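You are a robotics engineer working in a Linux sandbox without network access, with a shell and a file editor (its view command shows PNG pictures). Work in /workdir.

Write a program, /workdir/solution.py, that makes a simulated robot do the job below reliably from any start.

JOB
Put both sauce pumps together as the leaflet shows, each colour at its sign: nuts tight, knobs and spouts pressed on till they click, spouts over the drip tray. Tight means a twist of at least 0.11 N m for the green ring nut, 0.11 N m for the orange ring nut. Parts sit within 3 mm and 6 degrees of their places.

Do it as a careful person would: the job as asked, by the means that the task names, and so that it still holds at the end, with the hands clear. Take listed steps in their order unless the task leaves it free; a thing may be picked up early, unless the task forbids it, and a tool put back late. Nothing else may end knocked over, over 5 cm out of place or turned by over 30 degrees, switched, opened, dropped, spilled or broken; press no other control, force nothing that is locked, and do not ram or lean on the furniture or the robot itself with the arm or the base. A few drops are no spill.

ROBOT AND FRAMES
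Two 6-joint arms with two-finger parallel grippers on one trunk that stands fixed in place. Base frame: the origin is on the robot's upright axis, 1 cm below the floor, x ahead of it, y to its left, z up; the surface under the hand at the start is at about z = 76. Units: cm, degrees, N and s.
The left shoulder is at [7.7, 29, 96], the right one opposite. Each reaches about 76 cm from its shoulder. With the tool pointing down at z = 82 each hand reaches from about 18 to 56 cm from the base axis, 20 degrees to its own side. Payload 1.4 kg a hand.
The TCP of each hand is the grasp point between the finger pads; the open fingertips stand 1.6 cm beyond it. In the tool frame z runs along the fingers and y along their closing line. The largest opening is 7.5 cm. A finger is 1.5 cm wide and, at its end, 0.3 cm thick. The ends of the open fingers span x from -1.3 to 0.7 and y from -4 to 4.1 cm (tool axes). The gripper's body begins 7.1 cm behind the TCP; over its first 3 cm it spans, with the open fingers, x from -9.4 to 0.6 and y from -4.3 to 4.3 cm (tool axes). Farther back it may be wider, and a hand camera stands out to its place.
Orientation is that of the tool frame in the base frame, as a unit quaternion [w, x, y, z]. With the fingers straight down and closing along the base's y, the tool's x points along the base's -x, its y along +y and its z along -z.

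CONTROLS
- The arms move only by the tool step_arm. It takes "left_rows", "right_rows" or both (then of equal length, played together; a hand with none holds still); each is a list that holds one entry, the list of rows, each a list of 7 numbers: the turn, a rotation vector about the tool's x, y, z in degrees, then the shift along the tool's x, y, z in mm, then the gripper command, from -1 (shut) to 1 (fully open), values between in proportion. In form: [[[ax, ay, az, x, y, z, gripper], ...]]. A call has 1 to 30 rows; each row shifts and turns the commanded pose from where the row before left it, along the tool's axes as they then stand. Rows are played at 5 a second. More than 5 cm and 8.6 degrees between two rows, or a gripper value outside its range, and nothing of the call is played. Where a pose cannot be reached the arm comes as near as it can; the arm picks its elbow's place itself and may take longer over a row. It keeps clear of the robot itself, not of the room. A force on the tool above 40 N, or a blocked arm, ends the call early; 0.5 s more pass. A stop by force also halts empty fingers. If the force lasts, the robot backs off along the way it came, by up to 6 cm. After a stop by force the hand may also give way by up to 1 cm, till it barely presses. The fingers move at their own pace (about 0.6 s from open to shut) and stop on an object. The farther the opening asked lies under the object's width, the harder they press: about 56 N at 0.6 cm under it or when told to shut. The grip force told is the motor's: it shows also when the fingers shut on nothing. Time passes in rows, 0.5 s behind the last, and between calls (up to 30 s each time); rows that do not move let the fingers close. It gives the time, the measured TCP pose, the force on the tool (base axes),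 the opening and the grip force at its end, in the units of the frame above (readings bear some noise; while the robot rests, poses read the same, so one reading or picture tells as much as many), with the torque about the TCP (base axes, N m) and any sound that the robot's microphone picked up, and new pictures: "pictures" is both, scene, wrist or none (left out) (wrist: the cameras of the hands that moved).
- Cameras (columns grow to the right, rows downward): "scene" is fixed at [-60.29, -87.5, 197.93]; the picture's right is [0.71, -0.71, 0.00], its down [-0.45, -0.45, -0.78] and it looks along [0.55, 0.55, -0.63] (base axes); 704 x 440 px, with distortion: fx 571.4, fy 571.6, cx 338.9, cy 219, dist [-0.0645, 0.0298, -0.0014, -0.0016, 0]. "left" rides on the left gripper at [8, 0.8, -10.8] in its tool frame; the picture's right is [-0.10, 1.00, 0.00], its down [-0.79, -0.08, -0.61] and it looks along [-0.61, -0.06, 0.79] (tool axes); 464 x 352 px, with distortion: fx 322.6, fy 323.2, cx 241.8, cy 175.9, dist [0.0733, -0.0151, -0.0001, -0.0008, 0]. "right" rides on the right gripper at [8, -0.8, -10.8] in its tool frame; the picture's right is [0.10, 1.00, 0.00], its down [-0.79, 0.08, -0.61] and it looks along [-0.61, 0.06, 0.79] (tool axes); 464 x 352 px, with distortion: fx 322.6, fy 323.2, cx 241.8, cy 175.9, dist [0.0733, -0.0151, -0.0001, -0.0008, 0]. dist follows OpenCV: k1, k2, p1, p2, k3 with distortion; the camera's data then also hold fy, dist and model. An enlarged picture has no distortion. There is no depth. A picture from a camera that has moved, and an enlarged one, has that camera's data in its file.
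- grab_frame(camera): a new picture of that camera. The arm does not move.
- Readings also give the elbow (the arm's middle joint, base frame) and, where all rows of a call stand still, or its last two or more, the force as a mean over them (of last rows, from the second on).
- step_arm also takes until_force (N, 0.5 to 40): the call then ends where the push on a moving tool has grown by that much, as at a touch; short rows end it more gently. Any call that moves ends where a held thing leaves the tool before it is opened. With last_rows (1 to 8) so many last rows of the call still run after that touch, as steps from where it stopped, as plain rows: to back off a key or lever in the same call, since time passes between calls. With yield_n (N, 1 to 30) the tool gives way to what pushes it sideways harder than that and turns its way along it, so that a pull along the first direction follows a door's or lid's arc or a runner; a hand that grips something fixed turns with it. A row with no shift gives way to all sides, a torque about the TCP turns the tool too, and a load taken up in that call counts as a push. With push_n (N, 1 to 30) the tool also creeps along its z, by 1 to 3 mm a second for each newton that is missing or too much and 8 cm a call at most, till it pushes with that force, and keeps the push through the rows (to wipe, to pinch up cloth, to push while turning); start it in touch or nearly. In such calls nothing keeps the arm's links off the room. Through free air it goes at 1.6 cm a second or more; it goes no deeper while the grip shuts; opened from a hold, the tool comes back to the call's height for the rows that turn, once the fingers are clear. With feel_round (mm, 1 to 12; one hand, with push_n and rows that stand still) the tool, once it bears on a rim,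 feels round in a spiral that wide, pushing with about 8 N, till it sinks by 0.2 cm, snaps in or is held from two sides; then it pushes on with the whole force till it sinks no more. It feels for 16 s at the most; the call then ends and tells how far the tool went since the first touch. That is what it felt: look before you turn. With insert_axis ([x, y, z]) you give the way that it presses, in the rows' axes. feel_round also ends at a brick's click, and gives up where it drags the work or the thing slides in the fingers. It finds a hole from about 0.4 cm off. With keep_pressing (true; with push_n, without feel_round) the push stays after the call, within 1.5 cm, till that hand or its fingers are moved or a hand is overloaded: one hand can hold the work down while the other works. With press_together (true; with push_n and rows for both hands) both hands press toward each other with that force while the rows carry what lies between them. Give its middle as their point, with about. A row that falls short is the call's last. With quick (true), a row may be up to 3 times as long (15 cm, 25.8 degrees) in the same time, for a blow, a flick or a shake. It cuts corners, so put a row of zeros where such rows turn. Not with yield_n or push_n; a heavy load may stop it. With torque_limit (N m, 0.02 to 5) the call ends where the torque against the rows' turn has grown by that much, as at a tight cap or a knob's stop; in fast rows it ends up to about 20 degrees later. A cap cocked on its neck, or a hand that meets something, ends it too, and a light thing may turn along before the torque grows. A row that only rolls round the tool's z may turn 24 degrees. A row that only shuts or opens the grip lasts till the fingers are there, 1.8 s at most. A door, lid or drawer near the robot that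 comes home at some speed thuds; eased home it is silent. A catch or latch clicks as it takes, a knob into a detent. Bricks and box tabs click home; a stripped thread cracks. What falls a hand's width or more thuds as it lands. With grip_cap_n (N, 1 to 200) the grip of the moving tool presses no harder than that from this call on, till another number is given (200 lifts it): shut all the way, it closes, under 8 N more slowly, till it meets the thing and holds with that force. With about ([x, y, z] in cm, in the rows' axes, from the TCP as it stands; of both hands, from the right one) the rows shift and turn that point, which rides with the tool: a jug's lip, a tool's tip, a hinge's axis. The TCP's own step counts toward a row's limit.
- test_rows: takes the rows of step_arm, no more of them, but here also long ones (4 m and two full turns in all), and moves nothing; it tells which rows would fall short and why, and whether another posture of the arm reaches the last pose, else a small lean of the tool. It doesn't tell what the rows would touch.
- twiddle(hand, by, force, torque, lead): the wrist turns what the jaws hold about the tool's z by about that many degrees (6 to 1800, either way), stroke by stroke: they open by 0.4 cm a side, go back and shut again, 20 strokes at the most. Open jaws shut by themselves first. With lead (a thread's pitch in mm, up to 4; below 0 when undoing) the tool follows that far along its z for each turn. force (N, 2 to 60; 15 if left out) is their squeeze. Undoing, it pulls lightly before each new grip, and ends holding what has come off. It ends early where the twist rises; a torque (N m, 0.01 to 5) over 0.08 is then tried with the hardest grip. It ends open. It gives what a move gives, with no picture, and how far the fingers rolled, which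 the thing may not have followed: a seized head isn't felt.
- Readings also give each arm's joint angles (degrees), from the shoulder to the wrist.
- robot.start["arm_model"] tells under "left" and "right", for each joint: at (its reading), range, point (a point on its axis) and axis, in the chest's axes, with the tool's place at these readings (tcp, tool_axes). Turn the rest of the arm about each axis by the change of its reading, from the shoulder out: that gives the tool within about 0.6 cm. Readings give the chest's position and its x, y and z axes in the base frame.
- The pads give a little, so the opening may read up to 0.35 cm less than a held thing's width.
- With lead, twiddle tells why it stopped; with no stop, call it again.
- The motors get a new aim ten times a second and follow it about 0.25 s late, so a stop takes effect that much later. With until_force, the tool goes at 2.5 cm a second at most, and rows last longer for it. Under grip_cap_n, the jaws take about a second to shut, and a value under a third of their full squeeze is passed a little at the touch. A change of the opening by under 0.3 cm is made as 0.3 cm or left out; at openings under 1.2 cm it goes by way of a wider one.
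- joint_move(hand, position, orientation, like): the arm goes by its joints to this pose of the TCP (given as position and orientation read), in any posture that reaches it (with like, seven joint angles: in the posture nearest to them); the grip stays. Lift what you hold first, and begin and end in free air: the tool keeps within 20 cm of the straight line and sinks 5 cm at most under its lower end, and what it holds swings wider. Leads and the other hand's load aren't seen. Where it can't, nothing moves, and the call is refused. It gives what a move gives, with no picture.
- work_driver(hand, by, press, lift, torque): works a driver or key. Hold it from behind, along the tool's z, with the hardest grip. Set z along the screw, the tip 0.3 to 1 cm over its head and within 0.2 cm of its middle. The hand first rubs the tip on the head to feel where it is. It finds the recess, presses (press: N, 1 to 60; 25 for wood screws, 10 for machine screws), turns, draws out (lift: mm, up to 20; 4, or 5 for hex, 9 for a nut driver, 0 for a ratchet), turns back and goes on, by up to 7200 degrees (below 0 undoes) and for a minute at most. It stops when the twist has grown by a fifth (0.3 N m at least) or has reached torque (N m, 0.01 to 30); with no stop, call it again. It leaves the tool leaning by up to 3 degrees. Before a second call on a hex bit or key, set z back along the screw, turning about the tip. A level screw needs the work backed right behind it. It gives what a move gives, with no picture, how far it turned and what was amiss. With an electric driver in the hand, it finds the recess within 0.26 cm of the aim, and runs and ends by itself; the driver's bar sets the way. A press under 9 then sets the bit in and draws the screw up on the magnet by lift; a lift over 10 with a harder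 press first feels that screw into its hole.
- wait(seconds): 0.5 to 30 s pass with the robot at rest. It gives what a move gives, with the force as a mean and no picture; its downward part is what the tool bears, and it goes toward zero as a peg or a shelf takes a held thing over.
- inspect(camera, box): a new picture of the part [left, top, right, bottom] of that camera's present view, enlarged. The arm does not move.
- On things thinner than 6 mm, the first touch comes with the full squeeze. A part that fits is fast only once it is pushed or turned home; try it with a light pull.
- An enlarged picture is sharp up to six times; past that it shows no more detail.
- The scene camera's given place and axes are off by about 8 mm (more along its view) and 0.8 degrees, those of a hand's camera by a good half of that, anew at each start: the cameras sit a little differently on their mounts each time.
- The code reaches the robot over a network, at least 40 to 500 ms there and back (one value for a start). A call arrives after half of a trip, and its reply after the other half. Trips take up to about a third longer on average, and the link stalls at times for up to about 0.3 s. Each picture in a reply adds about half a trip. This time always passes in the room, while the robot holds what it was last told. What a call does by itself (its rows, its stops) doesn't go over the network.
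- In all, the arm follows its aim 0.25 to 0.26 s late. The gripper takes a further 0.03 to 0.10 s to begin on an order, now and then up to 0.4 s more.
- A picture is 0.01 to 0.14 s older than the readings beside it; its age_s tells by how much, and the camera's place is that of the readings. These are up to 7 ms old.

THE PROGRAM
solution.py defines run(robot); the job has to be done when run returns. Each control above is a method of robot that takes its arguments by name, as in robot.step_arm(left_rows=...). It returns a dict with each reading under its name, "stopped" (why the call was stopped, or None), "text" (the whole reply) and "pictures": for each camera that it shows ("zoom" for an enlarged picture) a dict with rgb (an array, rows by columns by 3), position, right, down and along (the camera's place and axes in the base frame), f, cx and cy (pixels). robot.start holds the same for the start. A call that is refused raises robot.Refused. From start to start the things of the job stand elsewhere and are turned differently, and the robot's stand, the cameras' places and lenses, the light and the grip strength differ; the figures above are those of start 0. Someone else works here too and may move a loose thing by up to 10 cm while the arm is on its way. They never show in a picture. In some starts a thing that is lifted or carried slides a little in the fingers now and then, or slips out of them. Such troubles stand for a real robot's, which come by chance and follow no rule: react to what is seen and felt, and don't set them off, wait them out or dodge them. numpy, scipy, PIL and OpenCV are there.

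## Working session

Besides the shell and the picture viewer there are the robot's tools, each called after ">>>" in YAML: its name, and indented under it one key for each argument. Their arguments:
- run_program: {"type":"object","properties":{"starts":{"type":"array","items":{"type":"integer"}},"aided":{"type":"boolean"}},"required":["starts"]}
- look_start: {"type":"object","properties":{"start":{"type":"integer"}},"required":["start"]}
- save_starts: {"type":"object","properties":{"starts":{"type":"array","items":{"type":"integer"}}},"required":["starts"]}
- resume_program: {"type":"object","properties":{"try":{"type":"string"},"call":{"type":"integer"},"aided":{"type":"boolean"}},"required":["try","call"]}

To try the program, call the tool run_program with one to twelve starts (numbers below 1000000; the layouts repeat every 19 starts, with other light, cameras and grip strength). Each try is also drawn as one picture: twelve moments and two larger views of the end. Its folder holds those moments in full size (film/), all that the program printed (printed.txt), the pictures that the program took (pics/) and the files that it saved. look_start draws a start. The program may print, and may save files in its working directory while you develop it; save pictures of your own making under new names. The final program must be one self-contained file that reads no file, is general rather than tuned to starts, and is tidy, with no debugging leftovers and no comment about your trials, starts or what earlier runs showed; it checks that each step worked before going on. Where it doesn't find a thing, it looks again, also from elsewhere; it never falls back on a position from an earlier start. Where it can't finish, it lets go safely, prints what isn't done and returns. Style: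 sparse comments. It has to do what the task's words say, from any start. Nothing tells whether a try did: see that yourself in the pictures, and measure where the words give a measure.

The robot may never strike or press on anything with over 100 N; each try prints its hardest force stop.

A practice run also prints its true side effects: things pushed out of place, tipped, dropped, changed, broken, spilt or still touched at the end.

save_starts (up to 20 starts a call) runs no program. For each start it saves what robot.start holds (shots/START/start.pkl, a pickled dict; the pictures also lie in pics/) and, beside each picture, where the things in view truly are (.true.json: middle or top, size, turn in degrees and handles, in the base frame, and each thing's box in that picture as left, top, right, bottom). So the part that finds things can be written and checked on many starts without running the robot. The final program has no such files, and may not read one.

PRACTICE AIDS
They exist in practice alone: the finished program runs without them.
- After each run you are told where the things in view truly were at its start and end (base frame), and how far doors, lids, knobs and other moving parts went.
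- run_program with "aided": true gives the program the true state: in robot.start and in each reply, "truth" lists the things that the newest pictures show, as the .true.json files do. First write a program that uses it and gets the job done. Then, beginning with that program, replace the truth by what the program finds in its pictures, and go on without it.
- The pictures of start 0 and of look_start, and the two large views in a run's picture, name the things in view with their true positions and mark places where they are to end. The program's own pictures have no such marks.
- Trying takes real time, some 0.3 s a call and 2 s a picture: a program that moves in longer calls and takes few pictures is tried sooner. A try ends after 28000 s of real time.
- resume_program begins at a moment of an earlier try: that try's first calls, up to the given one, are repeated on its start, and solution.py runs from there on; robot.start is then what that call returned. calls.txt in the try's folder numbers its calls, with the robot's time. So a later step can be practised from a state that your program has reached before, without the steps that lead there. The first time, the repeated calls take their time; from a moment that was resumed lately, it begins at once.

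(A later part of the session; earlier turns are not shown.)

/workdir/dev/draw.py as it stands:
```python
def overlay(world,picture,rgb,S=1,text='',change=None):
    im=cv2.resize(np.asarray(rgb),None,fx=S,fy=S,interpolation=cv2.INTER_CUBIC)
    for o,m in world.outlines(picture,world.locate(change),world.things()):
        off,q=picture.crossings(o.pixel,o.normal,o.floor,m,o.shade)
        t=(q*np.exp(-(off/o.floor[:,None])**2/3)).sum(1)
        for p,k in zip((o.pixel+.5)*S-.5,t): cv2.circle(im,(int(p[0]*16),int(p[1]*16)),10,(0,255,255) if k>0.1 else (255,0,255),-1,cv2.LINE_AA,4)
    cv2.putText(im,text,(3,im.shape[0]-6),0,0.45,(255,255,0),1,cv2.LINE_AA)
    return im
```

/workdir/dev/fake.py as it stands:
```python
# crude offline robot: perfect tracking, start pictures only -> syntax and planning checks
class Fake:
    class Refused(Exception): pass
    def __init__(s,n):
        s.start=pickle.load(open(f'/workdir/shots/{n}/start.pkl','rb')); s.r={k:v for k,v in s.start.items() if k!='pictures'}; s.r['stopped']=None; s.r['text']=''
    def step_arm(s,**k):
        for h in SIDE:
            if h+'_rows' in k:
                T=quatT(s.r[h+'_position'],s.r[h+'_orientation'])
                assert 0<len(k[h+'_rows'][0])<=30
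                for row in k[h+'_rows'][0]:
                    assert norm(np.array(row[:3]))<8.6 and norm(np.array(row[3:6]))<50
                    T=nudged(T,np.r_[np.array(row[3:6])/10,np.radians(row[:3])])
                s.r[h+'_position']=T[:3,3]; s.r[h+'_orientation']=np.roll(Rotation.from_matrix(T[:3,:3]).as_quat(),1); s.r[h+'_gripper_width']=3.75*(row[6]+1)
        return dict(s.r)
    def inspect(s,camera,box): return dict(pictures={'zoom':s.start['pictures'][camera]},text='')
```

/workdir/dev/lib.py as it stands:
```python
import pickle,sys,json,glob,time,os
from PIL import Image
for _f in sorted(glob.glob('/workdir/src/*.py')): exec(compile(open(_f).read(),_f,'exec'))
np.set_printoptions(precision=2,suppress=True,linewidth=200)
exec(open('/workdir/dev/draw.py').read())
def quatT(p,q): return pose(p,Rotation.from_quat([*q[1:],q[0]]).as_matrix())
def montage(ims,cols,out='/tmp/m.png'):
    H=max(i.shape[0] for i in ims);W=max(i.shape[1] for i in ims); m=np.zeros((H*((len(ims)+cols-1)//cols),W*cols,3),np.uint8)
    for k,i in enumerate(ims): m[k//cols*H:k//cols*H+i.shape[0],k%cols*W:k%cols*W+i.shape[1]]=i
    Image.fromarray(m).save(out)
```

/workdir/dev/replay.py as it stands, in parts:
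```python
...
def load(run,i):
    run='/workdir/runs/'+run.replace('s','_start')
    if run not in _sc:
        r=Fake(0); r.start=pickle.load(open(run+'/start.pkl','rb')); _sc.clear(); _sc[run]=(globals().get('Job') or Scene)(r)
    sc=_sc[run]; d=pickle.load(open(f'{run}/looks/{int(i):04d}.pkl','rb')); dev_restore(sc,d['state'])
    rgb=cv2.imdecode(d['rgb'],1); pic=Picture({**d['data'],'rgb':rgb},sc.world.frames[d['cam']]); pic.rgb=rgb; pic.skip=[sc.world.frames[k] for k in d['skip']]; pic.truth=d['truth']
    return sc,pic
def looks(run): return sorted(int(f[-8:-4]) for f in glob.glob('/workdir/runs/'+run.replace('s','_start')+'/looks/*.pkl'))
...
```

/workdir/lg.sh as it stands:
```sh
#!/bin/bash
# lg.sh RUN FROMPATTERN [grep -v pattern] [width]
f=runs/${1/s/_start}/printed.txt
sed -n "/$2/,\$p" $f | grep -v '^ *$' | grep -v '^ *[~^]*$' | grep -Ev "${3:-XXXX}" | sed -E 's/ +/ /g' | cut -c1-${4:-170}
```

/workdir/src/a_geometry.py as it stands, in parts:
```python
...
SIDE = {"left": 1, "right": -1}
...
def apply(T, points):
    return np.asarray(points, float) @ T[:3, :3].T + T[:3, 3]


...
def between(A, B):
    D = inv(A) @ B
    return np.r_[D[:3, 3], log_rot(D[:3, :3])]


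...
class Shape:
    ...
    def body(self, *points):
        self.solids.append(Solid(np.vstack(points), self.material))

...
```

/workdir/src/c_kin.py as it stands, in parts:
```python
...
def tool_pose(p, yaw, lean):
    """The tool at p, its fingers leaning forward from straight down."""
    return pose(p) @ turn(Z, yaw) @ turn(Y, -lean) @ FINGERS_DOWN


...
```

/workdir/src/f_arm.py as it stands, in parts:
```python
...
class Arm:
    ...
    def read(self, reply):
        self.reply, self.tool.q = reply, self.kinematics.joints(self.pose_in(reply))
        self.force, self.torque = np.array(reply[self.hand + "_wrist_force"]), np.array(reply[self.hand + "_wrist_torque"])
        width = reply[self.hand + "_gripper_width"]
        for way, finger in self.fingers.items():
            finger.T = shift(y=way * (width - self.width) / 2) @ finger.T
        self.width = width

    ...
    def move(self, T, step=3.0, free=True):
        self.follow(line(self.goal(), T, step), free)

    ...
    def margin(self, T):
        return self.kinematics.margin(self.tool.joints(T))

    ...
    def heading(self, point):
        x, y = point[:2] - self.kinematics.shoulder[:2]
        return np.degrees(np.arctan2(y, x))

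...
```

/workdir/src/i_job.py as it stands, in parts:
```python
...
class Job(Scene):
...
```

```bash
cd /workdir && cat src/h_scene.py dev/replay.py see.py build.py ed.py; ./lg.sh 017s0 '==' 'look|travel|settle|move|sees' 130 | tail -32
```

```text
# ---------------------------------------------------------------- finding things

SEEN = 0.3
JUST_FOUND = play(0.3, 0.1, 0.3, 4)


def disc(centre, radius, step):
    offsets = np.mgrid[-radius:radius:step, -radius:radius:step].reshape(2, -1).T
    return centre[:2] + offsets[norm(offsets) < radius]


def fit_score(fit, thing):
    group = [o for o in fit.outlines if o.thing.rests_on(thing)]
    return sum(o.support * len(o.pixel) for o in group) / (sum(len(o.pixel) for o in group) + 20)


def proof(fit, picture, part):
    for outline in fit.outlines:
        if outline.thing is part and (part.kind.name != "ball" or picture.glitters(outline.pixel)):
            return outline.proof()
    return 0.0


class Scene:
    def __init__(self, robot):
        self.world = World()
        self.arms = [Arm(robot, self.world, hand) for hand in SIDE]
        self.arms[0].partner, self.arms[1].partner = self.arms[::-1]
        layout = Frame(self.world, "layout", self.world.table, shift(44, 3), play(10, 0, 0, 7))
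        self.station = Frame(self.world, "station", layout, shift(), play(2, 0, 0, 3), station_shape())
        self.stand = Frame(self.world, "leaflet stand", layout, shift(), play(), stand_shape())
        self.station.lost = True
        self.pumps = [Pump("green", GREEN, self.arms[0], layout, self.station),
                      Pump("orange", ORANGE, self.arms[1], layout, self.station)]
        self.parts = [pump.parts[kind.name] for kind in KINDS for pump in self.pumps]

    def fit(self, arm, picture, group=None, change=None):
        others = [thing for thing in self.world.things() if not thing.rests_on(arm.tool)]
        skip = [thing for thing in others if group and not thing.rests_on(group)]
        skip += [finger for hand in self.arms if hand is not arm or not arm.sighted for finger in hand.fingers.values()]
        return self.world.fit(picture, skip, change)

    def look(self, arm, points=None, border=1.5, group=None):
        fit = self.fit(arm, arm.picture(points, border), group)
        self.world.accept(fit)
        return fit.support

    def sees(self, arm, part, border=2.5):
        picture = arm.picture(part.points(), border)
        fit = self.fit(arm, picture)
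        if proof(fit, picture, part) > SEEN:
            self.world.accept(fit)
            return True
        return False

    def face(self, arm, target, swing=0, lean=5, distance=32, row=0.42):
        arm.travel(arm.viewpoint(target, distance, arm.heading(target) + arm.side * swing, lean, row))

    def sight_fingers(self, arm, tray):
        """Finds how the camera sits on its hand, from the fingertips seen against the tray."""
        skip = [thing for thing in self.world.things() if thing.parent is not arm.tool]
        for x, swing in ((-6, 0), (-8, 25), (-3, -25)):
            self.face(arm, apply(tray.pose(), (x, 0, 0)), swing, 0, 30, 0.85)
            picture, changes = arm.picture(), np.zeros((25, len(self.world.P)))
            changes[:, arm.camera.at][:, :2] = list(itertools.product(np.linspace(-0.8, 0.8, 5), repeat=2))
            fit = max((self.world.fit(picture, skip, change, 0.3) for change in changes), key=lambda f: fit_score(f, arm.tool))
            if fit_score(fit, arm.tool) > 0.4:
                self.world.accept(fit)
                arm.sighted = True
                return
        raise Trouble(f"the {arm.hand} camera does not show its fingertips")

    def spot(self, arm, thing, radius):
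        """Looks for a tray or the station when the camera's own place is still in doubt."""
        picture, T, was_lost = arm.picture(), thing.pose(), thing.lost
        thing.lost = False
        xy = disc(T[:3, 3], radius, radius / 28)
        turns = [turn(Z, yaw_of(T) + angle) for angle in range(-16, 17, 4)]
        guesses = self.world.sightings(picture, thing, np.c_[xy, np.full(len(xy), T[2, 3])], turns, radius / 28, 4)
        fits = [self.fit(arm, picture, thing, self.world.guess(picture, thing, guess)) for _, guess in guesses]
        scores = [fit_score(fit, thing) for fit in fits]
        if max(scores) < 0.45:
            thing.lost = was_lost
            return False
        self.world.accept(fits[np.argmax(scores)])
        return True

    def find(self, arm, thing, radius):
        for x, y, swing in ((-2, 0, 0), (-9, 8, 10), (-9, -8, -10), (7, 0, 20), (-2, 0, -25)):
            self.face(arm, apply(thing.pose(), (x, y, 2)), swing, distance=36)
            if self.spot(arm, thing, radius):
                return
        raise Trouble(f"the {thing.name} was not found")

    def survey(self):
        for arm in self.arms:
            arm.opening = 1.5
            arm.move(tool_pose((27, arm.side * 27, 104), 0, 12))
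        for pump in self.pumps:
            arm, tray, supports = pump.arm, pump.tray, []
            arm.gauge_friction()
            self.find(arm, tray, 24)
            arm.opening = 5.0
            self.sight_fingers(arm, tray)
            arm.opening = FULL_OPENING
            for x, swing, lean in ((0, 0, 0), (-4, 35, 10), (8, 0, 20), (-4, -30, 5)):
                self.face(arm, apply(tray.pose(), (x, 0, 2)), swing, lean)
                supports.append(self.look(arm, group=tray))
            for part in self.parts:
                if part.parent is tray:
                    part.lost = np.median([seen[part] for seen in supports if part in seen] or [0]) < SEEN
            self.find(arm, self.station, 10)
            self.park(arm)
        for part in sorted(self.parts, key=lambda part: -part.height):
            if part.lost:
                self.seek(part)

    def seek(self, part):
        """Searches round where a part was last known to be."""
        arm, last, tried = part.arm, part.pose(), []
        part.lost, arm.opening = True, FULL_OPENING
        self.park(arm.partner)
        tour = ((0, -2, 0), (0, -2, 35), (-2, -12, 0), (12, -2, -20), (0, 10, -20), (-10, 0, 20), (22, 0, 25), (22, -4, -25))
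        for reach, (x, y, swing) in itertools.product((20, 40), tour):
            self.face(arm, self.world.floor(last[None, :2, 3] + [x, arm.side * y])[0], swing, 5, 36, 0.55)
            picture = arm.picture()
            self.world.accept(self.fit(arm, picture))
            for T in self.candidates(arm, picture, part, disc(last[:3, 3], reach, 0.25)):
                if sum(norm(between(T, earlier)) < 0.6 for earlier in tried) < 2:
                    tried.append(T)
                    part.set_down(T, JUST_FOUND)
                    if self.sees(arm, part):
                        return
                    part.lost = True
        raise Trouble(f"the {part.name} was not found")

    def candidates(self, arm, picture, part, xy):
        """The poses at which a picture may show a lost part, the likeliest first."""
        places, found = self.world.floor(xy), []
        places = places[picture.holds(picture.project(apply(inv(picture.camera.pose()), places + part.height / 2 * Z)))]
        turns = [turn(Z, angle) for angle in range(0, part.kind.period or 1, 6)]
        part.lost = False
        for _, T in self.world.sightings(picture, part, places, turns, 0.25, 5) if len(places) else ():
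            part.set_down(T, JUST_FOUND)
            fit = self.fit(arm, picture)
            found.append((proof(fit, picture, part), part.locate(fit.change, {})[0]))
        part.lost = True
        return [T for score, T in sorted(found, key=lambda entry: -entry[0]) if score > 0.8 * SEEN]

    def park(self, arm):
        x, y = self.station.pose()[:2, 3]
        T = tool_pose((max(26, x - 16), 0.5 * y + arm.side * 34, 103), 0, 12)
        if norm(between(arm.goal(), T)) > 3:
            arm.travel(T)

    def stand_by(self, arm, target):
        """Takes a hand out of the other's way, to where it sees the work from the side."""
        arm.opening = FULL_OPENING
        arm.travel(arm.viewpoint(target, 39, yaw_of(self.station.pose()) - 68 * arm.side, 25, 0.9))

    def follow_station(self, arm):
        """Looks whether the station still stands where it did, and finds it anew if not."""
        fit = self.fit(arm, arm.picture())
        if fit_score(fit, self.station) > 0.5:
            self.world.accept(fit)
            return True
        before = self.station.pose()
        self.station.loosen(play(5, 0, 0, 10))
        if not self.spot(arm, self.station, 12):
            self.park(arm.partner)
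            self.find(arm, self.station, 14)
            return False
        return norm(between(before, self.station.pose())) < 1
exec(open('/workdir/dev/lib.py').read()); exec(open('/workdir/dev/fake.py').read())
_h=open('/workdir/dev/hooks.py').read()
class DEV: calls=0
exec(_h[_h.index('def dev_state'):_h.index('_pi=Picture')]); exec(_h[_h.index('def short'):_h.index('_acc=')]); exec(_h[_h.index('def pp('):_h.index('def dev_wrap')])
_sc={}
def load(run,i):
    run='/workdir/runs/'+run.replace('s','_start')
    if run not in _sc:
        r=Fake(0); r.start=pickle.load(open(run+'/start.pkl','rb')); _sc.clear(); _sc[run]=(globals().get('Job') or Scene)(r)
    sc=_sc[run]; d=pickle.load(open(f'{run}/looks/{int(i):04d}.pkl','rb')); dev_restore(sc,d['state'])
    rgb=cv2.imdecode(d['rgb'],1); pic=Picture({**d['data'],'rgb':rgb},sc.world.frames[d['cam']]); pic.rgb=rgb; pic.skip=[sc.world.frames[k] for k in d['skip']]; pic.truth=d['truth']
    return sc,pic
def looks(run): return sorted(int(f[-8:-4]) for f in glob.glob('/workdir/runs/'+run.replace('s','_start')+'/looks/*.pkl'))
def loadcp(run,i):
    sc,_=load(run,looks(run)[0]); dev_restore(sc,pickle.load(open('/workdir/runs/'+run.replace('s','_start')+f'/cp/{i:04d}.pkl','rb'))['state']); return sc
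def why(sc,arm,T,opening=None,ignore=()):
    return {th.name:round(float(r),2) for th in sc.world.things() if not th.rests_on(arm.tool) and th not in ignore for r in [arm.room(T,apply(th.pose(),th.shape.cloud),opening)] if r<0.7}
# python3 see.py COLS SCALE run:ids ...   (id with r suffix = raw picture)
import sys,pickle,cv2,numpy as np,glob
from PIL import Image
ims=[]
for a in sys.argv[3:]:
    run,ids=a.split(':'); run=run.replace('s','_start')
    for i in ids.split(','):
        f=f'/workdir/runs/{run}/looks/{int(i.rstrip("r")):04d}'
        im=cv2.imdecode(pickle.load(open(f+'.pkl','rb'))['rgb'],1) if i.endswith('r') or not glob.glob(f+'.jpg') else np.array(Image.open(f+'.jpg'))
        im=cv2.resize(im,None,fx=float(sys.argv[2]),fy=float(sys.argv[2]),interpolation=cv2.INTER_AREA if float(sys.argv[2])<1 else cv2.INTER_CUBIC)
        cv2.putText(im,f'{run[4:]} {i}',(3,12),0,0.4,(255,255,0),1,cv2.LINE_AA); ims.append(im)
cols=int(sys.argv[1]); H,W=ims[0].shape[:2]; m=np.zeros((H*((len(ims)+cols-1)//cols),W*cols,3),np.uint8)
for k,i in enumerate(ims): m[k//cols*H:k//cols*H+H,k%cols*W:k%cols*W+W]=i
Image.fromarray(m).save('/tmp/m.png')
import glob,sys
s=''.join(open(f).read() for f in sorted(glob.glob('/workdir/src/*.py')))
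if len(sys.argv)>1:
    s+=open('/workdir/dev/hooks.py').read()+open('/workdir/dev/draw.py').read()+'\n'+'\n'.join(sys.argv[2:])+'\n'+open(sys.argv[1]).read()
open('/workdir/solution.py','w').write(s); compile(s,'solution.py','exec'); print(s.count('\n'),'lines')
# usage inside python: from ed import sub; sub('f_arm', old, new)
import glob
def path(n): 
    g=glob.glob(f'/workdir/src/{n}*.py') or glob.glob(f'/workdir/dev/{n}*.py'); assert len(g)==1,g; return g[0]
def sub(n,old,new,count=1):
    p=path(n); s=open(p).read(); assert s.count(old)>=1 and (count!=1 or s.count(old)==1),(n,s.count(old),old[:60]); open(p,'w').write(s.replace(old,new))
def redo(n,name,new,cls=None):
    """replace a def (method or function) by name"""
    import ast
    p=path(n); s=open(p).read(); t=ast.parse(s); L=s.split('\n')
    scope=[c for c in t.body if isinstance(c,ast.ClassDef) and c.name==cls][0] if cls else t
    f=[x for x in ast.walk(scope) if isinstance(x,(ast.FunctionDef,ast.ClassDef)) and x.name==name]; assert len(f)==1,(name,len(f)); f=f[0]
    a=min([f.lineno]+[d.lineno for d in f.decorator_list])-1
    L[a:f.end_lineno+(0 if new.strip() else 1)]=new.strip('\n').split('\n') if new.strip() else []; open(p,'w').write('\n'.join(L))
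 grip[165] left (0, 30.0) width 2.9 F [-0.8 -0.3 0.6] grip 27.5
 sight[174] green barrel off [ 0.04 -0.19 8.6 ] yaw -0.2 tilt 0.4 pad [ 0.01 -0.01 0.96]
 sight[180] green barrel off [-0.2 -0.03 8.31] yaw 0.0 tilt 0.5 pad [ 0.01 -0.01 0.96]
 sight[185] green barrel off [ 0.01 -0.04 8.37] yaw -0.1 tilt 0.2 pad [ 0.01 -0.01 0.97]
 work_in[186] True rise 7.27 goal 7.60 miss 0.06
 bear[188] (1.8, 0, 0) d [0.07 0.03 0.37] F [-0.1 0.1 4.8] M [-0.03 0.12 -0.01]
 work_in[188] True rise 0.00 goal 0.15 miss 0.07
 grip[189] left (4.2,) width 4.19 F [-0.4 0.6 2.2] grip 0.0
 sight[192] green barrel off [0.05 0.16 0.07] yaw 0.1 tilt 0.4
== orange barrel @call 192 t=447 real=423
 plan[192] orange barrel right cost 3 lean 15 yaw 44 spin 0
 grip[199] right (0, 30.0) width 2.84 F [0.7 0.5 0.3] grip 27.7
 sight[209] orange barrel off [-0.01 -0.07 8.44] yaw 0.4 tilt 0.3 pad [0.03 0. 0.84]
 work_in[210] True rise 7.38 goal 7.60 miss 0.11
 bear[212] (1.8, 0, 0) d [-0.1 0.06 0.46] F [-1.7 -0.6 -0.8] M [ 0.02 -0.02 0.02]
 bear[213] (1.8, 0.2, 1.2000000000000002) d [-0.04 0.07 0.43] F [-0.8 -0.9 -1.1] M [ 0.01 -0.05 -0.01]
 work_in[213] True rise 0.10 goal 0.15 miss 0.08
 grip[214] right (4.2,) width 4.16 F [-2. -1.7 -0.7] grip 0.0
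 sight[217] orange barrel off [ 0.02 -0.02 0.06] yaw 0.8 tilt 0.5
== green ball @call 217 t=508 real=498
 plan[217] green ball left cost 12 lean 20 yaw -15 spin 330
 [223] step_arm: None ["left hand out of reach, approached as far as the arm can: row 4 (row 4: the arm would meet the robot's bod
TROUBLE the left hand met something at the green ball
Traceback (most recent call last):
 File "solution.py", line 1535, in run
 try: sc.install(part); break
 File "solution.py", line 1433, in install
 arm = self.fetch(part)
 File "solution.py", line 1358, in fetch
 raise Trouble(f"the {arm.hand} hand met something at the {part.name}")
<run_path>.Trouble: the left hand met something at the green ball
real 511.1196856498718
```

```bash
cd /workdir && ./lg.sh 017s0 '== green ball' 'XXX' 400 | head -20; ./lg.sh 017s1 '== green barrel' 'travel|sees' 150 | grep -v 'look.*xx' | awk '/== orange barrel/{exit} {print}' | tail -22
```

```text
== green ball @call 217 t=508 real=498
 plan[217] green ball left cost 12 lean 20 yaw -15 spin 330
 travel[218] right to [ 26. -32.6 103. ] err [-0.22 -0.3 -0.09] q [ -9. -17. 18. 75. 1. -5.]
 travel[219] left to [26.62 15.79 82.3 ] err [-0.1 0.13 -0.07] q [-37. -1. 54. 14. 7. -18.]
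 look 220 l x2.1 lfing:73 lfing:63 stat:28 gtray:71 gball:66
 sees[220] green ball True [26.95 15.7 76.53] yaw -0.0 tilt 0.0
 settle[221] err [0.08 0.12 0.02] F [-0.5 -0.7 0.9]
 look 222 l x2.0 lfing:72 lfing:71 stat:28 gtray:74 gball:65
 sees[222] green ball True [26.95 15.72 76.54] yaw -0.0 tilt 0.0
 [223] step_arm: None ["left hand out of reach, approached as far as the arm can: row 4 (row 4: the arm would meet the robot's body; short by 0.5 cm and 0.0 degrees)"]
 move[223] left err [0.13 0.05 1.09] F [ 0.8 -0.7 0.3] M [-0.03 0.03 0.03]
TROUBLE the left hand met something at the green ball
Traceback (most recent call last):
 File "solution.py", line 1535, in run
 try: sc.install(part); break
 File "solution.py", line 1433, in install
 arm = self.fetch(part)
 File "solution.py", line 1358, in fetch
 raise Trouble(f"the {arm.hand} hand met something at the {part.name}")
<run_path>.Trouble: the left hand met something at the green ball
 look 152 l x1.3 lfing:78 lfing:76 stat:79 gtray:72 gjar:48 glid:59 gbarr:77 gpist:72 olid:53
 move[153] left err [0.08 0.01 0.05] F [1.5 0.1 1.4] M [ 0. 0.07 -0.02]
 grip[154] left (0, 30.0) width 2.85 F [-1.1 -0.2 0.5] grip 29.4
 move[155] left err [-0.25 0.24 -0.88] F [-1.1 1.1 -2.2] M [-0.01 -0.04 -0.02]
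 look 158 r x1.0 rfing:78 rfing:81 stat:60 gtray:70 gjar:55 glid:81 gbarr:72 gball:60 gspri:39 gpist:34 gnut:56 gcoll:29 gknob:66 ojar:58 olid:54 obar
 look 159 l x1.0 lfing:65 lfing:72 glid:62 gbarr:72 otray:81 ojar:55 olid:67
 settle[161] err [-0.01 0. -0.19] F [ 1.9 -1.4 0.6]
 look 162 l x1.5 lfing:69 lfing:68 stat:71 glid:83 gbarr:76 otray:63 ojar:64 olid:60
 look 163 r x2.8 rfing:72 gtray:72 gjar:57 glid:81 gbarr:76 olid:63
 sight[163] green barrel off [ 0.04 -0.04 8.28] yaw -0.2 tilt 0.5 pad [-0.11 -0.01 0.98]
 move[164] left err [ 0.01 -0.09 0.27] F [ 1.5 -1.6 0.6] M [ 0.05 0.03 -0.01]
 work_in[164] True rise 7.47 goal 7.60 miss 0.11
 move[165] left err [ 0.03 -0.13 1.1 ] F [-0.7 -0.2 0.2] M [0.04 0.06 0.01]
 bear[166] (1.8, 0, 0) d [-0.15 -0.13 0.52] F [-1.7 0.1 -0.5] M [ 0. -0.02 0.05]
 bear[167] (1.8, 0.2, 1.2000000000000002) d [-0.2 -0.04 0.02] F [ 0.3 -0.3 -0.8] M [ 0.01 0.03 -0.02]
 bear[168] (1.8, 0.35, 2.0999999999999996) d [ 0.09 -0.04 0.48] F [ 1.4 -0.6 1.2] M [0.03 0.07 0.02]
 work_in[168] True rise 0.07 goal 0.15 miss 0.09
 grip[169] left (4.2,) width 4.14 F [0.9 0.6 2.2] grip 0.1
 move[170] left err [0.14 0.12 0.1 ] F [-2.1 1.8 -1.7] M [-0.03 -0.03 -0.03]
 look 171 l x1.9 lfing:77 lfing:71 stat:73 gtray:63 gjar:60 glid:86 gbarr:68 ojar:57 olid:57
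 look 172 r x3.3 rfing:59 gtray:78 glid:78 gbarr:75 ojar:51 olid:69
 sight[172] green barrel off [0.03 0.01 0.06] yaw 0.9 tilt 0.5
```

```bash
cd /workdir && ./lg.sh 017s1 '== green spring' 'travel|sees' 150 | awk '/== orange spring/{skip=1} /== green piston/{skip=0} !skip{print}' | cut -c1-140| head -75
```

```text
== green spring @call 247 t=493 real=503
 plan[247] green spring left cost 8 lean 20 yaw -19 spin 0
 look 250 l x1.6 lfing:65 lfing:80 stat:47 gtray:62 gspri:90 gpist:37 gcoll:82 gknob:76
 settle[252] err [ 0.02 0.02 -0.03] F [ 0. -0.5 0.5]
 look 253 l x1.5 lfing:61 lfing:77 stat:52 gtray:63 gspri:91 gcoll:80 gknob:78
 move[254] left err [0.06 0.01 0.16] F [ 0.1 -0.6 1. ] M [-0.02 0.05 -0.01]
 grip[255] left (0, 15) width 2.14 F [-0.3 -0.4 1. ] grip 15.1
 move[256] left err [-0.19 0.09 -0.33] F [ 1.1 -0.1 -1.4] M [-0.07 -0.01 0.02]
 move[258] left err [ 0.09 -0.13 -0.03] F [-0.8 -0.1 -0.6] M [-0.01 0.06 -0.01]
 look 261 r x1.0 rfing:77 rfing:80 stat:60 gjar:47 glid:75 gbarr:23 ojar:56 olid:51 obarr:38
 spot[261] station True [45.71 2.51 74.42] yaw -4.5 tilt 0.0
 look 262 l x1.0 lfing:71 lfing:63 stat:71 gtray:79 glid:65 gbarr:39 gspri:85 otray:74 ojar:44 olid:59 obarr:31
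 settle[266] err [-0.12 -0.08 -0.1 ] F [-0.4 -0.9 2.5]
 look 267 l x2.0 lfing:73 lfing:66 stat:78 gtray:57 glid:68 gbarr:45 gspri:88 ojar:62 olid:59 obarr:0
 look 268 r x4.6 gtray:73 glid:80 gbarr:13 gspri:69
 sight[268] green spring off [-0.09 -0.18 7.85] yaw -0.2 tilt 0.5 pad [0.03 0. 1.11]
 settle[272] err [ 0.03 0. -0.11] F [ 1.8 -1.8 1.5]
 look 273 l x2.0 lfing:62 lfing:66 stat:72 gtray:58 glid:69 gbarr:45 gspri:87 ojar:59 olid:61
 look 274 r x4.6 gtray:76 glid:78 gbarr:12 gspri:71
 sight[274] green spring off [0.07 0.01 7.84] yaw -0.1 tilt 0.8 pad [ 0.02 -0.01 1.12]
 move[275] left err [ 0.04 -0.04 1.03] F [ 1.8 -0.8 4.9] M [0.03 0.03 0.01]
 bear[276] (1.8, 0, 0) d [ 0.12 -0.05 0.58] F [-2.7 1. 1.6] M [ 0.01 -0.02 0.01]
 bear[277] (1.8, 0.2, 0.0) d [ 0.1 -0.02 0.57] F [ 1.2 -0.3 0.2] M [-0.01 0.01 0. ]
 bear[278] (1.8, 0.35, 0.0) d [-0.26 0.12 -0.63] F [-0.5 -0.2 -0.5] M [-0.01 0. -0.01]
 work_in[278] True rise 6.55 goal 7.20 miss 0.29
 move[279] left err [-0.1 0. -0.26] F [ 3.8 -1.6 -0.3] M [ 0.02 0. -0.02]
 grip[280] left (3.4000000000000004,) width 3.43 F [ 0.6 -1.3 -0.5] grip 0.0
 move[281] left err [0.05 0.13 0.88] F [-4.5 1.9 -1. ] M [-0.03 -0.03 0.02]
 look 282 l x4.1 stat:68 glid:63 gbarr:48
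 look 283 r x4.8 gtray:53 gjar:38 glid:78 gbarr:13 olid:36 obarr:35
 sight[283] green spring off [0. 0. 0.] yaw -0.0 tilt 0.0
== green piston @call 312 t=628 real=662
 plan[312] green piston left cost 12 lean 25 yaw -4 spin 330
 look 315 l x1.6 lfing:81 lfing:75 stat:69 gtray:84 gpist:83
 settle[316] err [-0.12 0.04 -0.09] F [0.1 0.1 1.5]
 look 317 l x1.4 lfing:81 lfing:81 stat:73 gtray:77 gjar:62 glid:19 gpist:82
 move[318] left err [ 0.03 0.14 -0.01] F [-0.2 -0.1 0.9] M [ 0.02 0.06 -0.01]
 grip[319] left (0, 30.0) width 0.9 F [-0.9 -0.8 0.5] grip 37.9
 move[320] left err [-0.26 0.12 -0.66] F [-0.1 -0.2 -1.2] M [0. 0.03 0.02]
 look 323 r x1.0 rfing:79 rfing:74 stat:54 gtray:73 gjar:47 glid:71 gbarr:26 gpist:51 gnut:72 gcoll:64 gknob:71 ojar:54 olid:66 obarr:51
 look 324 l x1.0 lfing:73 lfing:70 stat:54 glid:65 gbarr:39 gpist:82 otray:83 ojar:34 olid:67 obarr:31
 settle[328] err [ 0.01 0.16 -0.17] F [ 3.8 -2.3 1.1]
 look 329 l x1.5 lfing:69 lfing:71 stat:46 glid:72 gbarr:40 gpist:73 otray:80 ojar:52 olid:62 obarr:31
 look 330 r x3.2 rfing:73 gtray:87 glid:67 gbarr:22 gpist:74
 sight[330] green piston off [-0.18 0.08 3.7 ] yaw -0.3 tilt 1.1 pad [-0.04 -0.03 1.04]
 settle[334] err [ 0.1 -0.02 0.12] F [ 2.9 -1.4 0.7]
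 look 335 l x1.4 lfing:72 lfing:71 stat:33 glid:64 gbarr:37 gpist:78 otray:82 ojar:53 olid:61 obarr:30
 look 336 r x3.1 rfing:73 gtray:86 glid:70 gbarr:19 gpist:76
 sight[336] green piston off [0.11 0.04 3.96] yaw -0.1 tilt 0.3 pad [-0.06 -0.03 1.06]
 settle[340] err [-0.04 0.33 -0.43] F [ 4.3 -2.2 0.5]
 look 341 l x1.5 lfing:68 lfing:72 gjar:39 glid:76 gbarr:34 gpist:69 otray:80 ojar:58 olid:60 obarr:31
 look 342 r x3.3 rfing:73 gtray:87 glid:72 gbarr:19 gpist:71
 sight[342] green piston off [-0.23 0.22 3.35] yaw 0.2 tilt 0.7 pad [-0.06 -0.03 1.06]
 move[343] left err [-0.02 0.06 -0.05] F [ 2.6 -1.1 0.8] M [0.03 0.02 0.02]
 work_in[343] True rise 2.54 goal 3.00 miss 0.11
 move[344] left err [ 0.15 -0.07 0.79] F [ 1.8 -1.9 6.7] M [0.13 0.18 0. ]
 bear[345] (1.8, 0, 0) d [ 0.27 -0.14 0.59] F [-0.5 -0.1 2.2] M [0.04 0. 0. ]
 bear[346] (1.8, 0.2, 0.0) d [ 0.17 -0.11 0.59] F [ 0.7 -1.3 3.4] M [0.07 0.07 0. ]
 bear[347] (1.8, 0.35, 0.0) d [ 0.05 -0.19 0.65] F [ 1. -0.7 2.9] M [0.03 0.02 0.01]
 bear[348] (1.8, 0.5, 0.0) d [ 0.08 -0.17 0.56] F [ 2.2 -1.1 3.8] M [0.07 0.07 0.01]
 work_in[348] False rise 0.54 goal 0.15 miss 0.19
 look 349 l x1.5 lfing:73 lfing:69 gjar:64 glid:73 gbarr:21 gpist:77 otray:68 ojar:56 olid:67 obarr:33
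 look 350 r x3.7 gtray:86 glid:59 gbarr:20 gpist:70
 sight[350] green piston off [ 0.13 -0.01 0.44] yaw 0.1 tilt 0.7 pad [-0.01 -0.01 1.05]
 move[351] left err [-0.04 -0.01 -0. ] F [-0.9 1.1 -1.8] M [-0.03 -0.01 -0.02]
 settle[354] err [ 0.04 -0.07 0.09] F [ 1.9 -0.9 0.1]
 look 355 l x1.4 lfing:74 lfing:72 stat:35 glid:77 gbarr:33 gpist:78 otray:82 ojar:48 olid:66 obarr:29
 look 356 r x3.1 rfing:74 gtray:87 glid:52 gbarr:22 gpist:76
 sight[356] green piston off [ 0.02 -0.11 3.98] yaw -0.5 tilt 0.6 pad [-0.04 -0.02 1.05]
 settle[360] err [ 0.03 -0.01 0.12] F [ 3.3 -1.1 0.9]
 look 361 l x1.4 lfing:76 lfing:71 stat:37 glid:64 gbarr:36 gpist:77 otray:81 ojar:49 olid:66 obarr:28
 look 362 r x3.1 rfing:74 gtray:87 glid:73 gbarr:22 gpist:77
 sight[362] green piston off [0.08 0.03 3.89] yaw 0.3 tilt 0.1 pad [-0.06 -0.03 1.08]
 move[363] left err [ 0.01 0.12 -0.08] F [ 2.5 -2.5 0.3] M [-0.03 0.03 -0.01]
 work_in[363] True rise 2.52 goal 3.00 miss 0.16
```

```bash
cd /workdir && ./lg.sh 017s1 '== green ball' 'sees' 150 | awk '/== green spring/{exit} {print}' | grep -E '==|barr|move|grip|settle|sight' | sed -E 's/(l|r)fing:[0-9]+ //g' | cut -c1-125; ls runs/017_start1/ runs/017_start1/film
```

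```text
== green ball @call 197 t=394 real=403
 settle[201] err [ 0.11 -0.02 0.01] F [-0.1 0.3 0.8]
 move[203] left err [-0.01 -0.04 0.03] F [ 0.2 -0.3 1. ] M [0.03 0.06 0.02]
 grip[204] left (0, 15) width 1.47 F [-0.1 0.1 0.9] grip 15.1
 move[205] left err [-0.09 0.31 -0.74] F [-0.9 0. -1.3] M [-0.03 0. 0. ]
 move[207] left err [ 0.32 -0.05 0.45] F [ 2.9 -1.8 -0.3] M [0.02 0.05 0.03]
 look 209 r x1.0 stat:61 gtray:74 gjar:46 glid:76 gbarr:71 gspri:34 gnut:76 gcoll:61 gknob:73 ojar:55 olid:65 obarr:51
 look 210 l x1.0 stat:66 gjar:62 glid:83 gbarr:53 gball:56 otray:66 ojar:61 olid:41 obarr:28 opist:25
 settle[213] err [-0.08 -0.05 0.06] F [ 0.5 -0.6 0.3]
 look 214 l x2.6 glid:81 gbarr:59 gball:58 olid:37 obarr:4
 look 215 r x4.9 gtray:83 glid:77 gbarr:72
 sight[215] green ball off [-0.18 -0.14 9.67] yaw -0.3 tilt 0.5 pad [-0. -0.01 0.89]
 settle[216] err [ 0.11 -0.01 0. ] F [ 2. -0.7 -0.1]
 look 217 l x2.6 glid:81 gbarr:58 gball:63 olid:47 obarr:4
 look 218 r x4.9 gtray:83 glid:81 gbarr:78
 sight[218] green ball off [0.08 0.01 9.6 ] yaw -0.2 tilt 0.2 pad [ 0.01 -0.01 0.88]
 move[219] left err [ 0.02 -0.06 -0.05] F [ 3. -2.3 -0.3] M [0.06 0.05 0.04]
 grip[220] left (2.8,) width 1.93 F [ 2.3 -1. 1.1] grip 0.1
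 move[221] left err [-0.05 0.03 -0.1 ] F [ 0.2 0.4 -0.6] M [ 0.04 -0.02 -0.03]
 look 222 l x3.1 glid:53 gbarr:19 ojar:9
 look 223 r x4.8 gtray:73 gjar:48 glid:57 gbarr:20 olid:65 obarr:50
 sight[223] green ball off [0. 0. 0.] yaw -0.0 tilt 0.0
== orange ball @call 223 t=447 real=458
 settle[228] err [0.08 0.11 0.1 ] F [-0.1 -0.3 0.8]
 move[230] right err [-0.11 -0. -0.04] F [-1.3 0.4 0.9] M [-0.03 0.02 -0.05]
 grip[231] right (0, 15) width 1.47 F [0.9 0.3 0.3] grip 15.5
 move[232] right err [-0.22 0.1 -0.43] F [-0.6 0.7 -1.3] M [ 0. -0.03 0.01]
 move[234] right err [ 0.15 -0.2 0.36] F [2.4 1.6 0.7] M [-0.01 0.06 0. ]
 look 236 l x1.0 stat:60 gjar:59 glid:64 gbarr:31 otray:75 ojar:39 olid:49 obarr:37 ospri:50 onut:37 ocoll:49
 look 237 r x1.0 stat:45 gtray:59 gjar:64 glid:67 gbarr:22 otray:80 ojar:68 olid:74 obarr:55 oball:69
 settle[240] err [ 0.02 0.12 -0.01] F [5.3 2.9 0.3]
 look 241 r x2.7 gjar:63 glid:71 gbarr:13 ojar:57 olid:79 obarr:32 oball:63
 look 242 l x4.9 otray:80 olid:65 obarr:31
 sight[242] orange ball off [0.07 0.06 9.48] yaw 0.1 tilt 0.5 pad [-0.12 0.01 0.97]
 move[243] right err [-0.03 -0.04 -0.02] F [4.8 2.8 1.4] M [ 0.03 0.03 -0.03]
 grip[244] right (2.8,) width 2.76 F [ 1.5 0.8 -0.1] grip 0.0
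 move[245] right err [0.03 0.11 1.04] F [-2.4 -0.4 -0.6] M [ 0.01 0.01 -0.03]
 look 246 r x3.3 gjar:50 ojar:63 olid:78 obarr:46
 look 247 l x4.7 glid:66 gbarr:30 otray:58 ojar:31 olid:69 obarr:33
 sight[247] orange ball off [0. 0. 0.] yaw -0.0 tilt 0.0
runs/017_start1/:
calls.txt
cp
film
film.png
looks
pics
printed.txt
solution.py
start.pkl

runs/017_start1/film:
00_0s.png
01_41s.png
02_69s.png
03_110s.png
04_141s.png
05_208s.png
06_265s.png
07_374s.png
08_469s.png
09_648s.png
10_757s.png
11_842s.png
```

```bash
cd /workdir && python3 see.py 3 0.9 017s1:217,218,223r,241,242,247r
```

```text
(no output)
```

View /tmp/m.png

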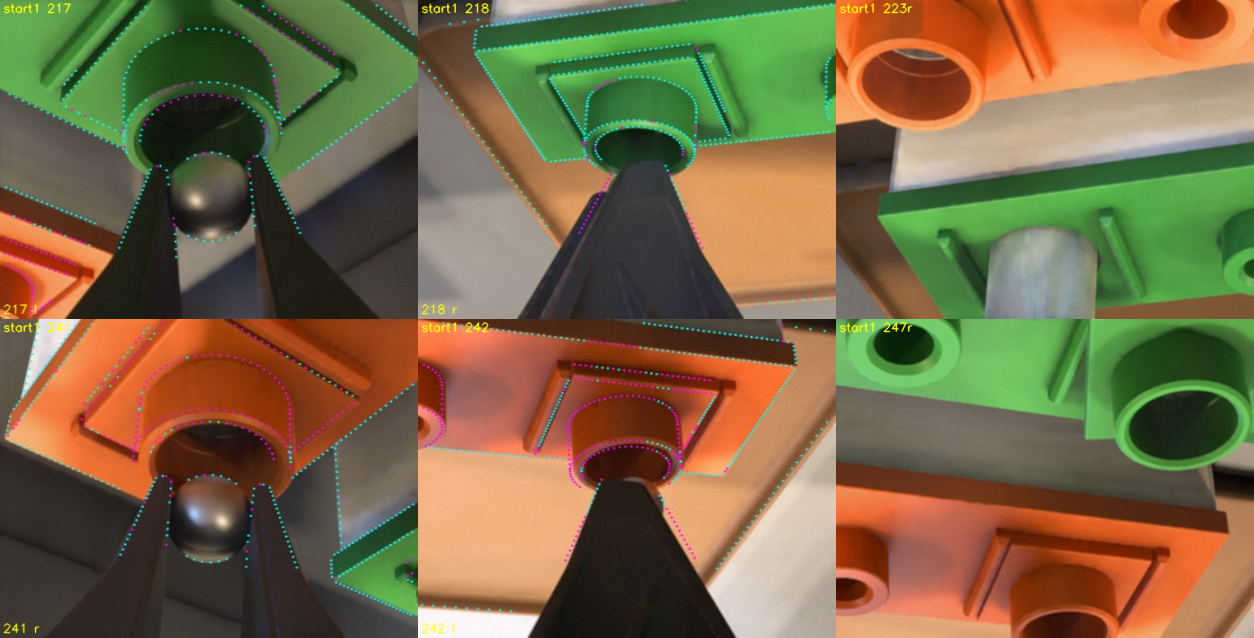

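```bash
cd /workdir && cat > dev/x_body.py <<'E'
def run(robot):
    sc=Job(robot); rng=np.random.default_rng(0); out=[]
    for arm in sc.arms:
        arm.move(tool_pose((30, arm.side * 34, 103), 0, 12))
    for arm in sc.arms:
        n=0
        while n<(700 if arm.side>0 else 300):
            p=np.array([rng.uniform(16,36),arm.side*rng.uniform(-8,50),rng.choice([77,77,84,92,104])])
            T=tool_pose(p,arm.heading(p)+rng.uniform(-100,100),rng.uniform(-15,45))
            if arm.margin(T)<1: continue
            d=between(arm.command,T); n+=1
            r=robot.test_rows(**{arm.hand+'_rows':[[np.r_[np.degrees(d[3:]),10*d[:3],1].tolist()]]})
            out.append((arm.hand,T,r['text']))
            if n<3: print(r)
    pickle.dump(out,open('body.pkl','wb'))
E
python3 build.py dev/x_body.py
```

```text
1541 lines
```

>>> run_program:
  starts: [0]
  aided: true

```text
start 0: the program ran to its end; ended at 396 s after 1002 calls; force stops 0; side effects: none; picture: runs/018_start0/film.png
truly, at the start (base frame, cm): sauce station middle [35.5, 2.5, 78.3], turned -94.0 degrees; sauce jar middle [46.8, 19.9, 80.7], turned -92.0 degrees; green jar lid middle [47.1, 30.4, 77.9], turned -92.0 degrees; green pump barrel middle [34.7, 18.3, 81.3], turned -92.0 degrees; valve ball middle [27.9, 15.5, 77.3], turned 8.0 degrees; pump spring middle [25.9, 23.6, 78.5], turned -92.0 degrees; green piston middle [35.0, 25.1, 80.7], turned -92.0 degrees; portion collar middle [26.1, 29.1, 77.3], turned -92.0 degrees; sauce jar middle [45.6, -15.4, 80.7], turned -92.0 degrees; orange jar lid middle [45.2, -25.9, 77.9], turned -92.0 degrees; orange pump barrel middle [33.6, -13.0, 81.3], turned -92.0 degrees; valve ball middle [27.2, -11.5, 77.3],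 turned 23.0 degrees; orange piston middle [33.4, -19.8, 80.7], turned -92.0 degrees; portion collar middle [24.3, -23.2, 77.3], turned -92.0 degrees; green ring nut middle [26.3, 35.1, 77.3], turned -92.0 degrees; green pump knob middle [31.6, 30.5, 77.7], turned -92.0 degrees
truly, at the end (base frame, cm): sauce station middle [35.5, 2.5, 78.3], turned -94.0 degrees; sauce jar middle [46.8, 19.9, 80.7], turned -92.0 degrees; green jar lid middle [47.1, 30.4, 77.9], turned -92.0 degrees; green pump barrel middle [34.7, 18.3, 81.3], turned -92.0 degrees; valve ball middle [27.9, 15.5, 77.3], turned 8.0 degrees; pump spring middle [25.9, 23.6, 78.5], turned -92.0 degrees; green piston middle [35.0, 25.1, 80.7], turned -92.0 degrees; portion collar middle [26.1, 29.1, 77.3], turned -92.0 degrees; sauce jar middle [45.6, -15.4, 80.7], turned -92.0 degrees; orange jar lid middle [45.2, -25.9, 77.9], turned -92.0 degrees; orange pump barrel middle [33.6, -13.0, 81.3], turned -92.0 degrees; orange piston middle [33.4, -19.8, 80.7], turned -92.0 degrees; portion collar middle [24.3, -23.2, 77.3], turned -92.0 degrees; green ring nut middle [26.3, 35.1, 77.3], turned -92.0 degrees; green pump knob middle [31.6, 30.5, 77.7], turned -92.0 degrees; green spout middle [35.2, 35.5, 79.7], turned -92.0 degrees
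 row 1 (row 1: the arm would meet the robot's body; short by 3.5 cm and 12.0 degrees; no clear posture reaches the last pose from here)", 'right hand would fall short': "row 1 (row 1: the arm would meet the robot's body; short by 3.5 cm and 12.0 degrees; no clear posture reaches the last pose from here)", 'truth': [{'name': 'sauce station', 'centre': [35.5, 2.5, 78.3], 'size': [18.4, 20.2, 4.6], 'yaw': -94.0, 'tilt': 0, 'foot_top_z': [76.0, 80.6]}, {'name': 'sauce jar', 'centre': [46.8, 19.9, 80.7], 'size': [5.6, 12.0, 8.5], 'yaw': -92.0, 'tilt': 0, 'foot_top_z': [76.5, 85.0]}, {'name': 'green jar lid', 'centre': [47.1, 30.4, 77.9], 'size': [5.8, 12.2, 2.8], 'yaw': -92.0, 'tilt': 0, 'foot_top_z': [76.5, 79.3]}, {'name': 'green pump barrel', 'centre': [34.7, 18.3, 81.3], 'size': [4.0, 4.0, 9.7], 'yaw': -92.0, 'tilt': 0, 'foot_top_z': [76.5, 86.2]}, {'name': 'valve ball', 'centre': [27.9, 15.5, 77.3], 'size': [1.6, 1.6, 1.6], 'yaw': 8.0, 'tilt': 0, 'foot_top_z': [76.5, 78.1]}, {'name': 'pump spring', 'centre': [25.9, 23.6, 78.5], 'size': [2.2, 2.2, 4.0], 'yaw': -92.0, 'tilt': 0, 'foot_top_z': [76.5, 80.5]}, {'name': 'green piston', 'centre': [35.0, 25.1, 80.7], 'size': [2.2, 2.2, 8.5], 'yaw': -92.0, 'tilt': 0, 'foot_top_z': [76.5, 85.0]}, {'name': 'portion collar', 'centre': [26.1, 29.1, 77.3], 'size': [2.2, 2.2, 1.6], 'yaw': -92.0, 'tilt': 0, 'foot_top_z': [76.5, 78.1]}, {'name': 'sauce jar', 'centre': [45.6, -15.4, 80.7], 'size': [5.6, 12.0, 8.5], 'yaw': -92.0, 'tilt': 0, 'foot_top_z': [76.5, 85.0]}, {'name': 'orange jar lid', 'centre': [45.2, -25.9, 77.9], 'size': [5.8, 12.2, 2.8], 'yaw': -92.0, 'tilt': 0, 'foot_top_z': [76.5, 79.3]}, {'name': 'orange pump barrel', 'centre': [33.6, -13.0, 81.3], 'size': [4.0, 4.0, 9.7], 'yaw': -92.0, 'tilt': 0, 'foot_top_z': [76.5, 86.2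]}, {'name': 'valve ball', 'centre': [27.2, -11.5, 77.3], 'size': [1.6, 1.6, 1.6], 'yaw': 23.0, 'tilt': 0, 'foot_top_z': [76.5, 78.1]}, {'name': 'orange piston', 'centre': [33.4, -19.8, 80.7], 'size': [2.2, 2.2, 8.5], 'yaw': -92.0, 'tilt': 0, 'foot_top_z': [76.5, 85.0]}, {'name': 'portion collar', 'centre': [24.3, -23.2, 77.3], 'size': [2.2, 2.2, 1.6], 'yaw': -92.0, 'tilt': 0, 'foot_top_z': [76.5, 78.1]}, {'name': 'green ring nut', 'centre': [26.3, 35.1, 77.3], 'size': [4.0, 4.0, 1.7], 'yaw': -92.0, 'tilt': 0, 'foot_top_z': [76.5, 78.2]}, {'name': 'green pump knob', 'centre': [31.6, 30.5, 77.7], 'size': [3.4, 3.4, 2.4], 'yaw': -92.0, 'tilt': 0, 'foot_top_z': [76.5, 78.9]}], 'pictures': {}}
```

```bash
cd /workdir && cat > /tmp/b.py <<'E'
exec(open('/workdir/dev/replay.py').read())
import re,collections
out=pickle.load(open('/workdir/runs/018_start0/body.pkl','rb'))
sc,_=load('017s0',looks('017s0')[0])
C=collections.Counter(re.sub(r'[-\d.]+','N',[l for l in t.split('\n') if 'hand' in l or 'row' in l][-1])[:150] for h,T,t in out)
for k,v in C.most_common(12): print(v,k)
import matplotlib; matplotlib.use('Agg'); import matplotlib.pyplot as plt
fig,ax=plt.subplots(2,4,figsize=(16,9))
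for j,z in enumerate((77,84,92,104)):
  for i,pt in enumerate([(0,0,0),(8,0,-11)]):
    for h,T,t in out:
        if T[2,3]!=z: continue
        p=apply(T,pt); bad='body' in t
        ax[i,j].plot(p[0],p[1]*SIDE[h],'rx' if bad else ('y.' if 'short' in t else 'g.'))
    ax[i,j].set_aspect('equal'); ax[i,j].set_title(f'{z} {pt}')
plt.tight_layout(); plt.savefig('/tmp/m.png',dpi=70)
E
python3 /tmp/b.py
```

```text
782 every row is in reach
143 left hand would fall short: row N (row N: the arm would meet the robot's body; short by N cm and N degrees; no clear posture reaches the last pose fro
71 right hand would fall short: row N (row N: the arm would meet the robot's body; short by N cm and N degrees; no clear posture reaches the last pose fr
4 left hand would fall short: row N (row N: the arm would meet the robot's body; short by N cm and N degrees; another posture of the arm reaches the lasTraceback (most recent call last):
  File "/tmp/b.py", line 7, in <module>
    import matplotlib; matplotlib.use('Agg'); import matplotlib.pyplot as plt
    ^^^^^^^^^^^^^^^^^
ModuleNotFoundError: No module named 'matplotlib'
```

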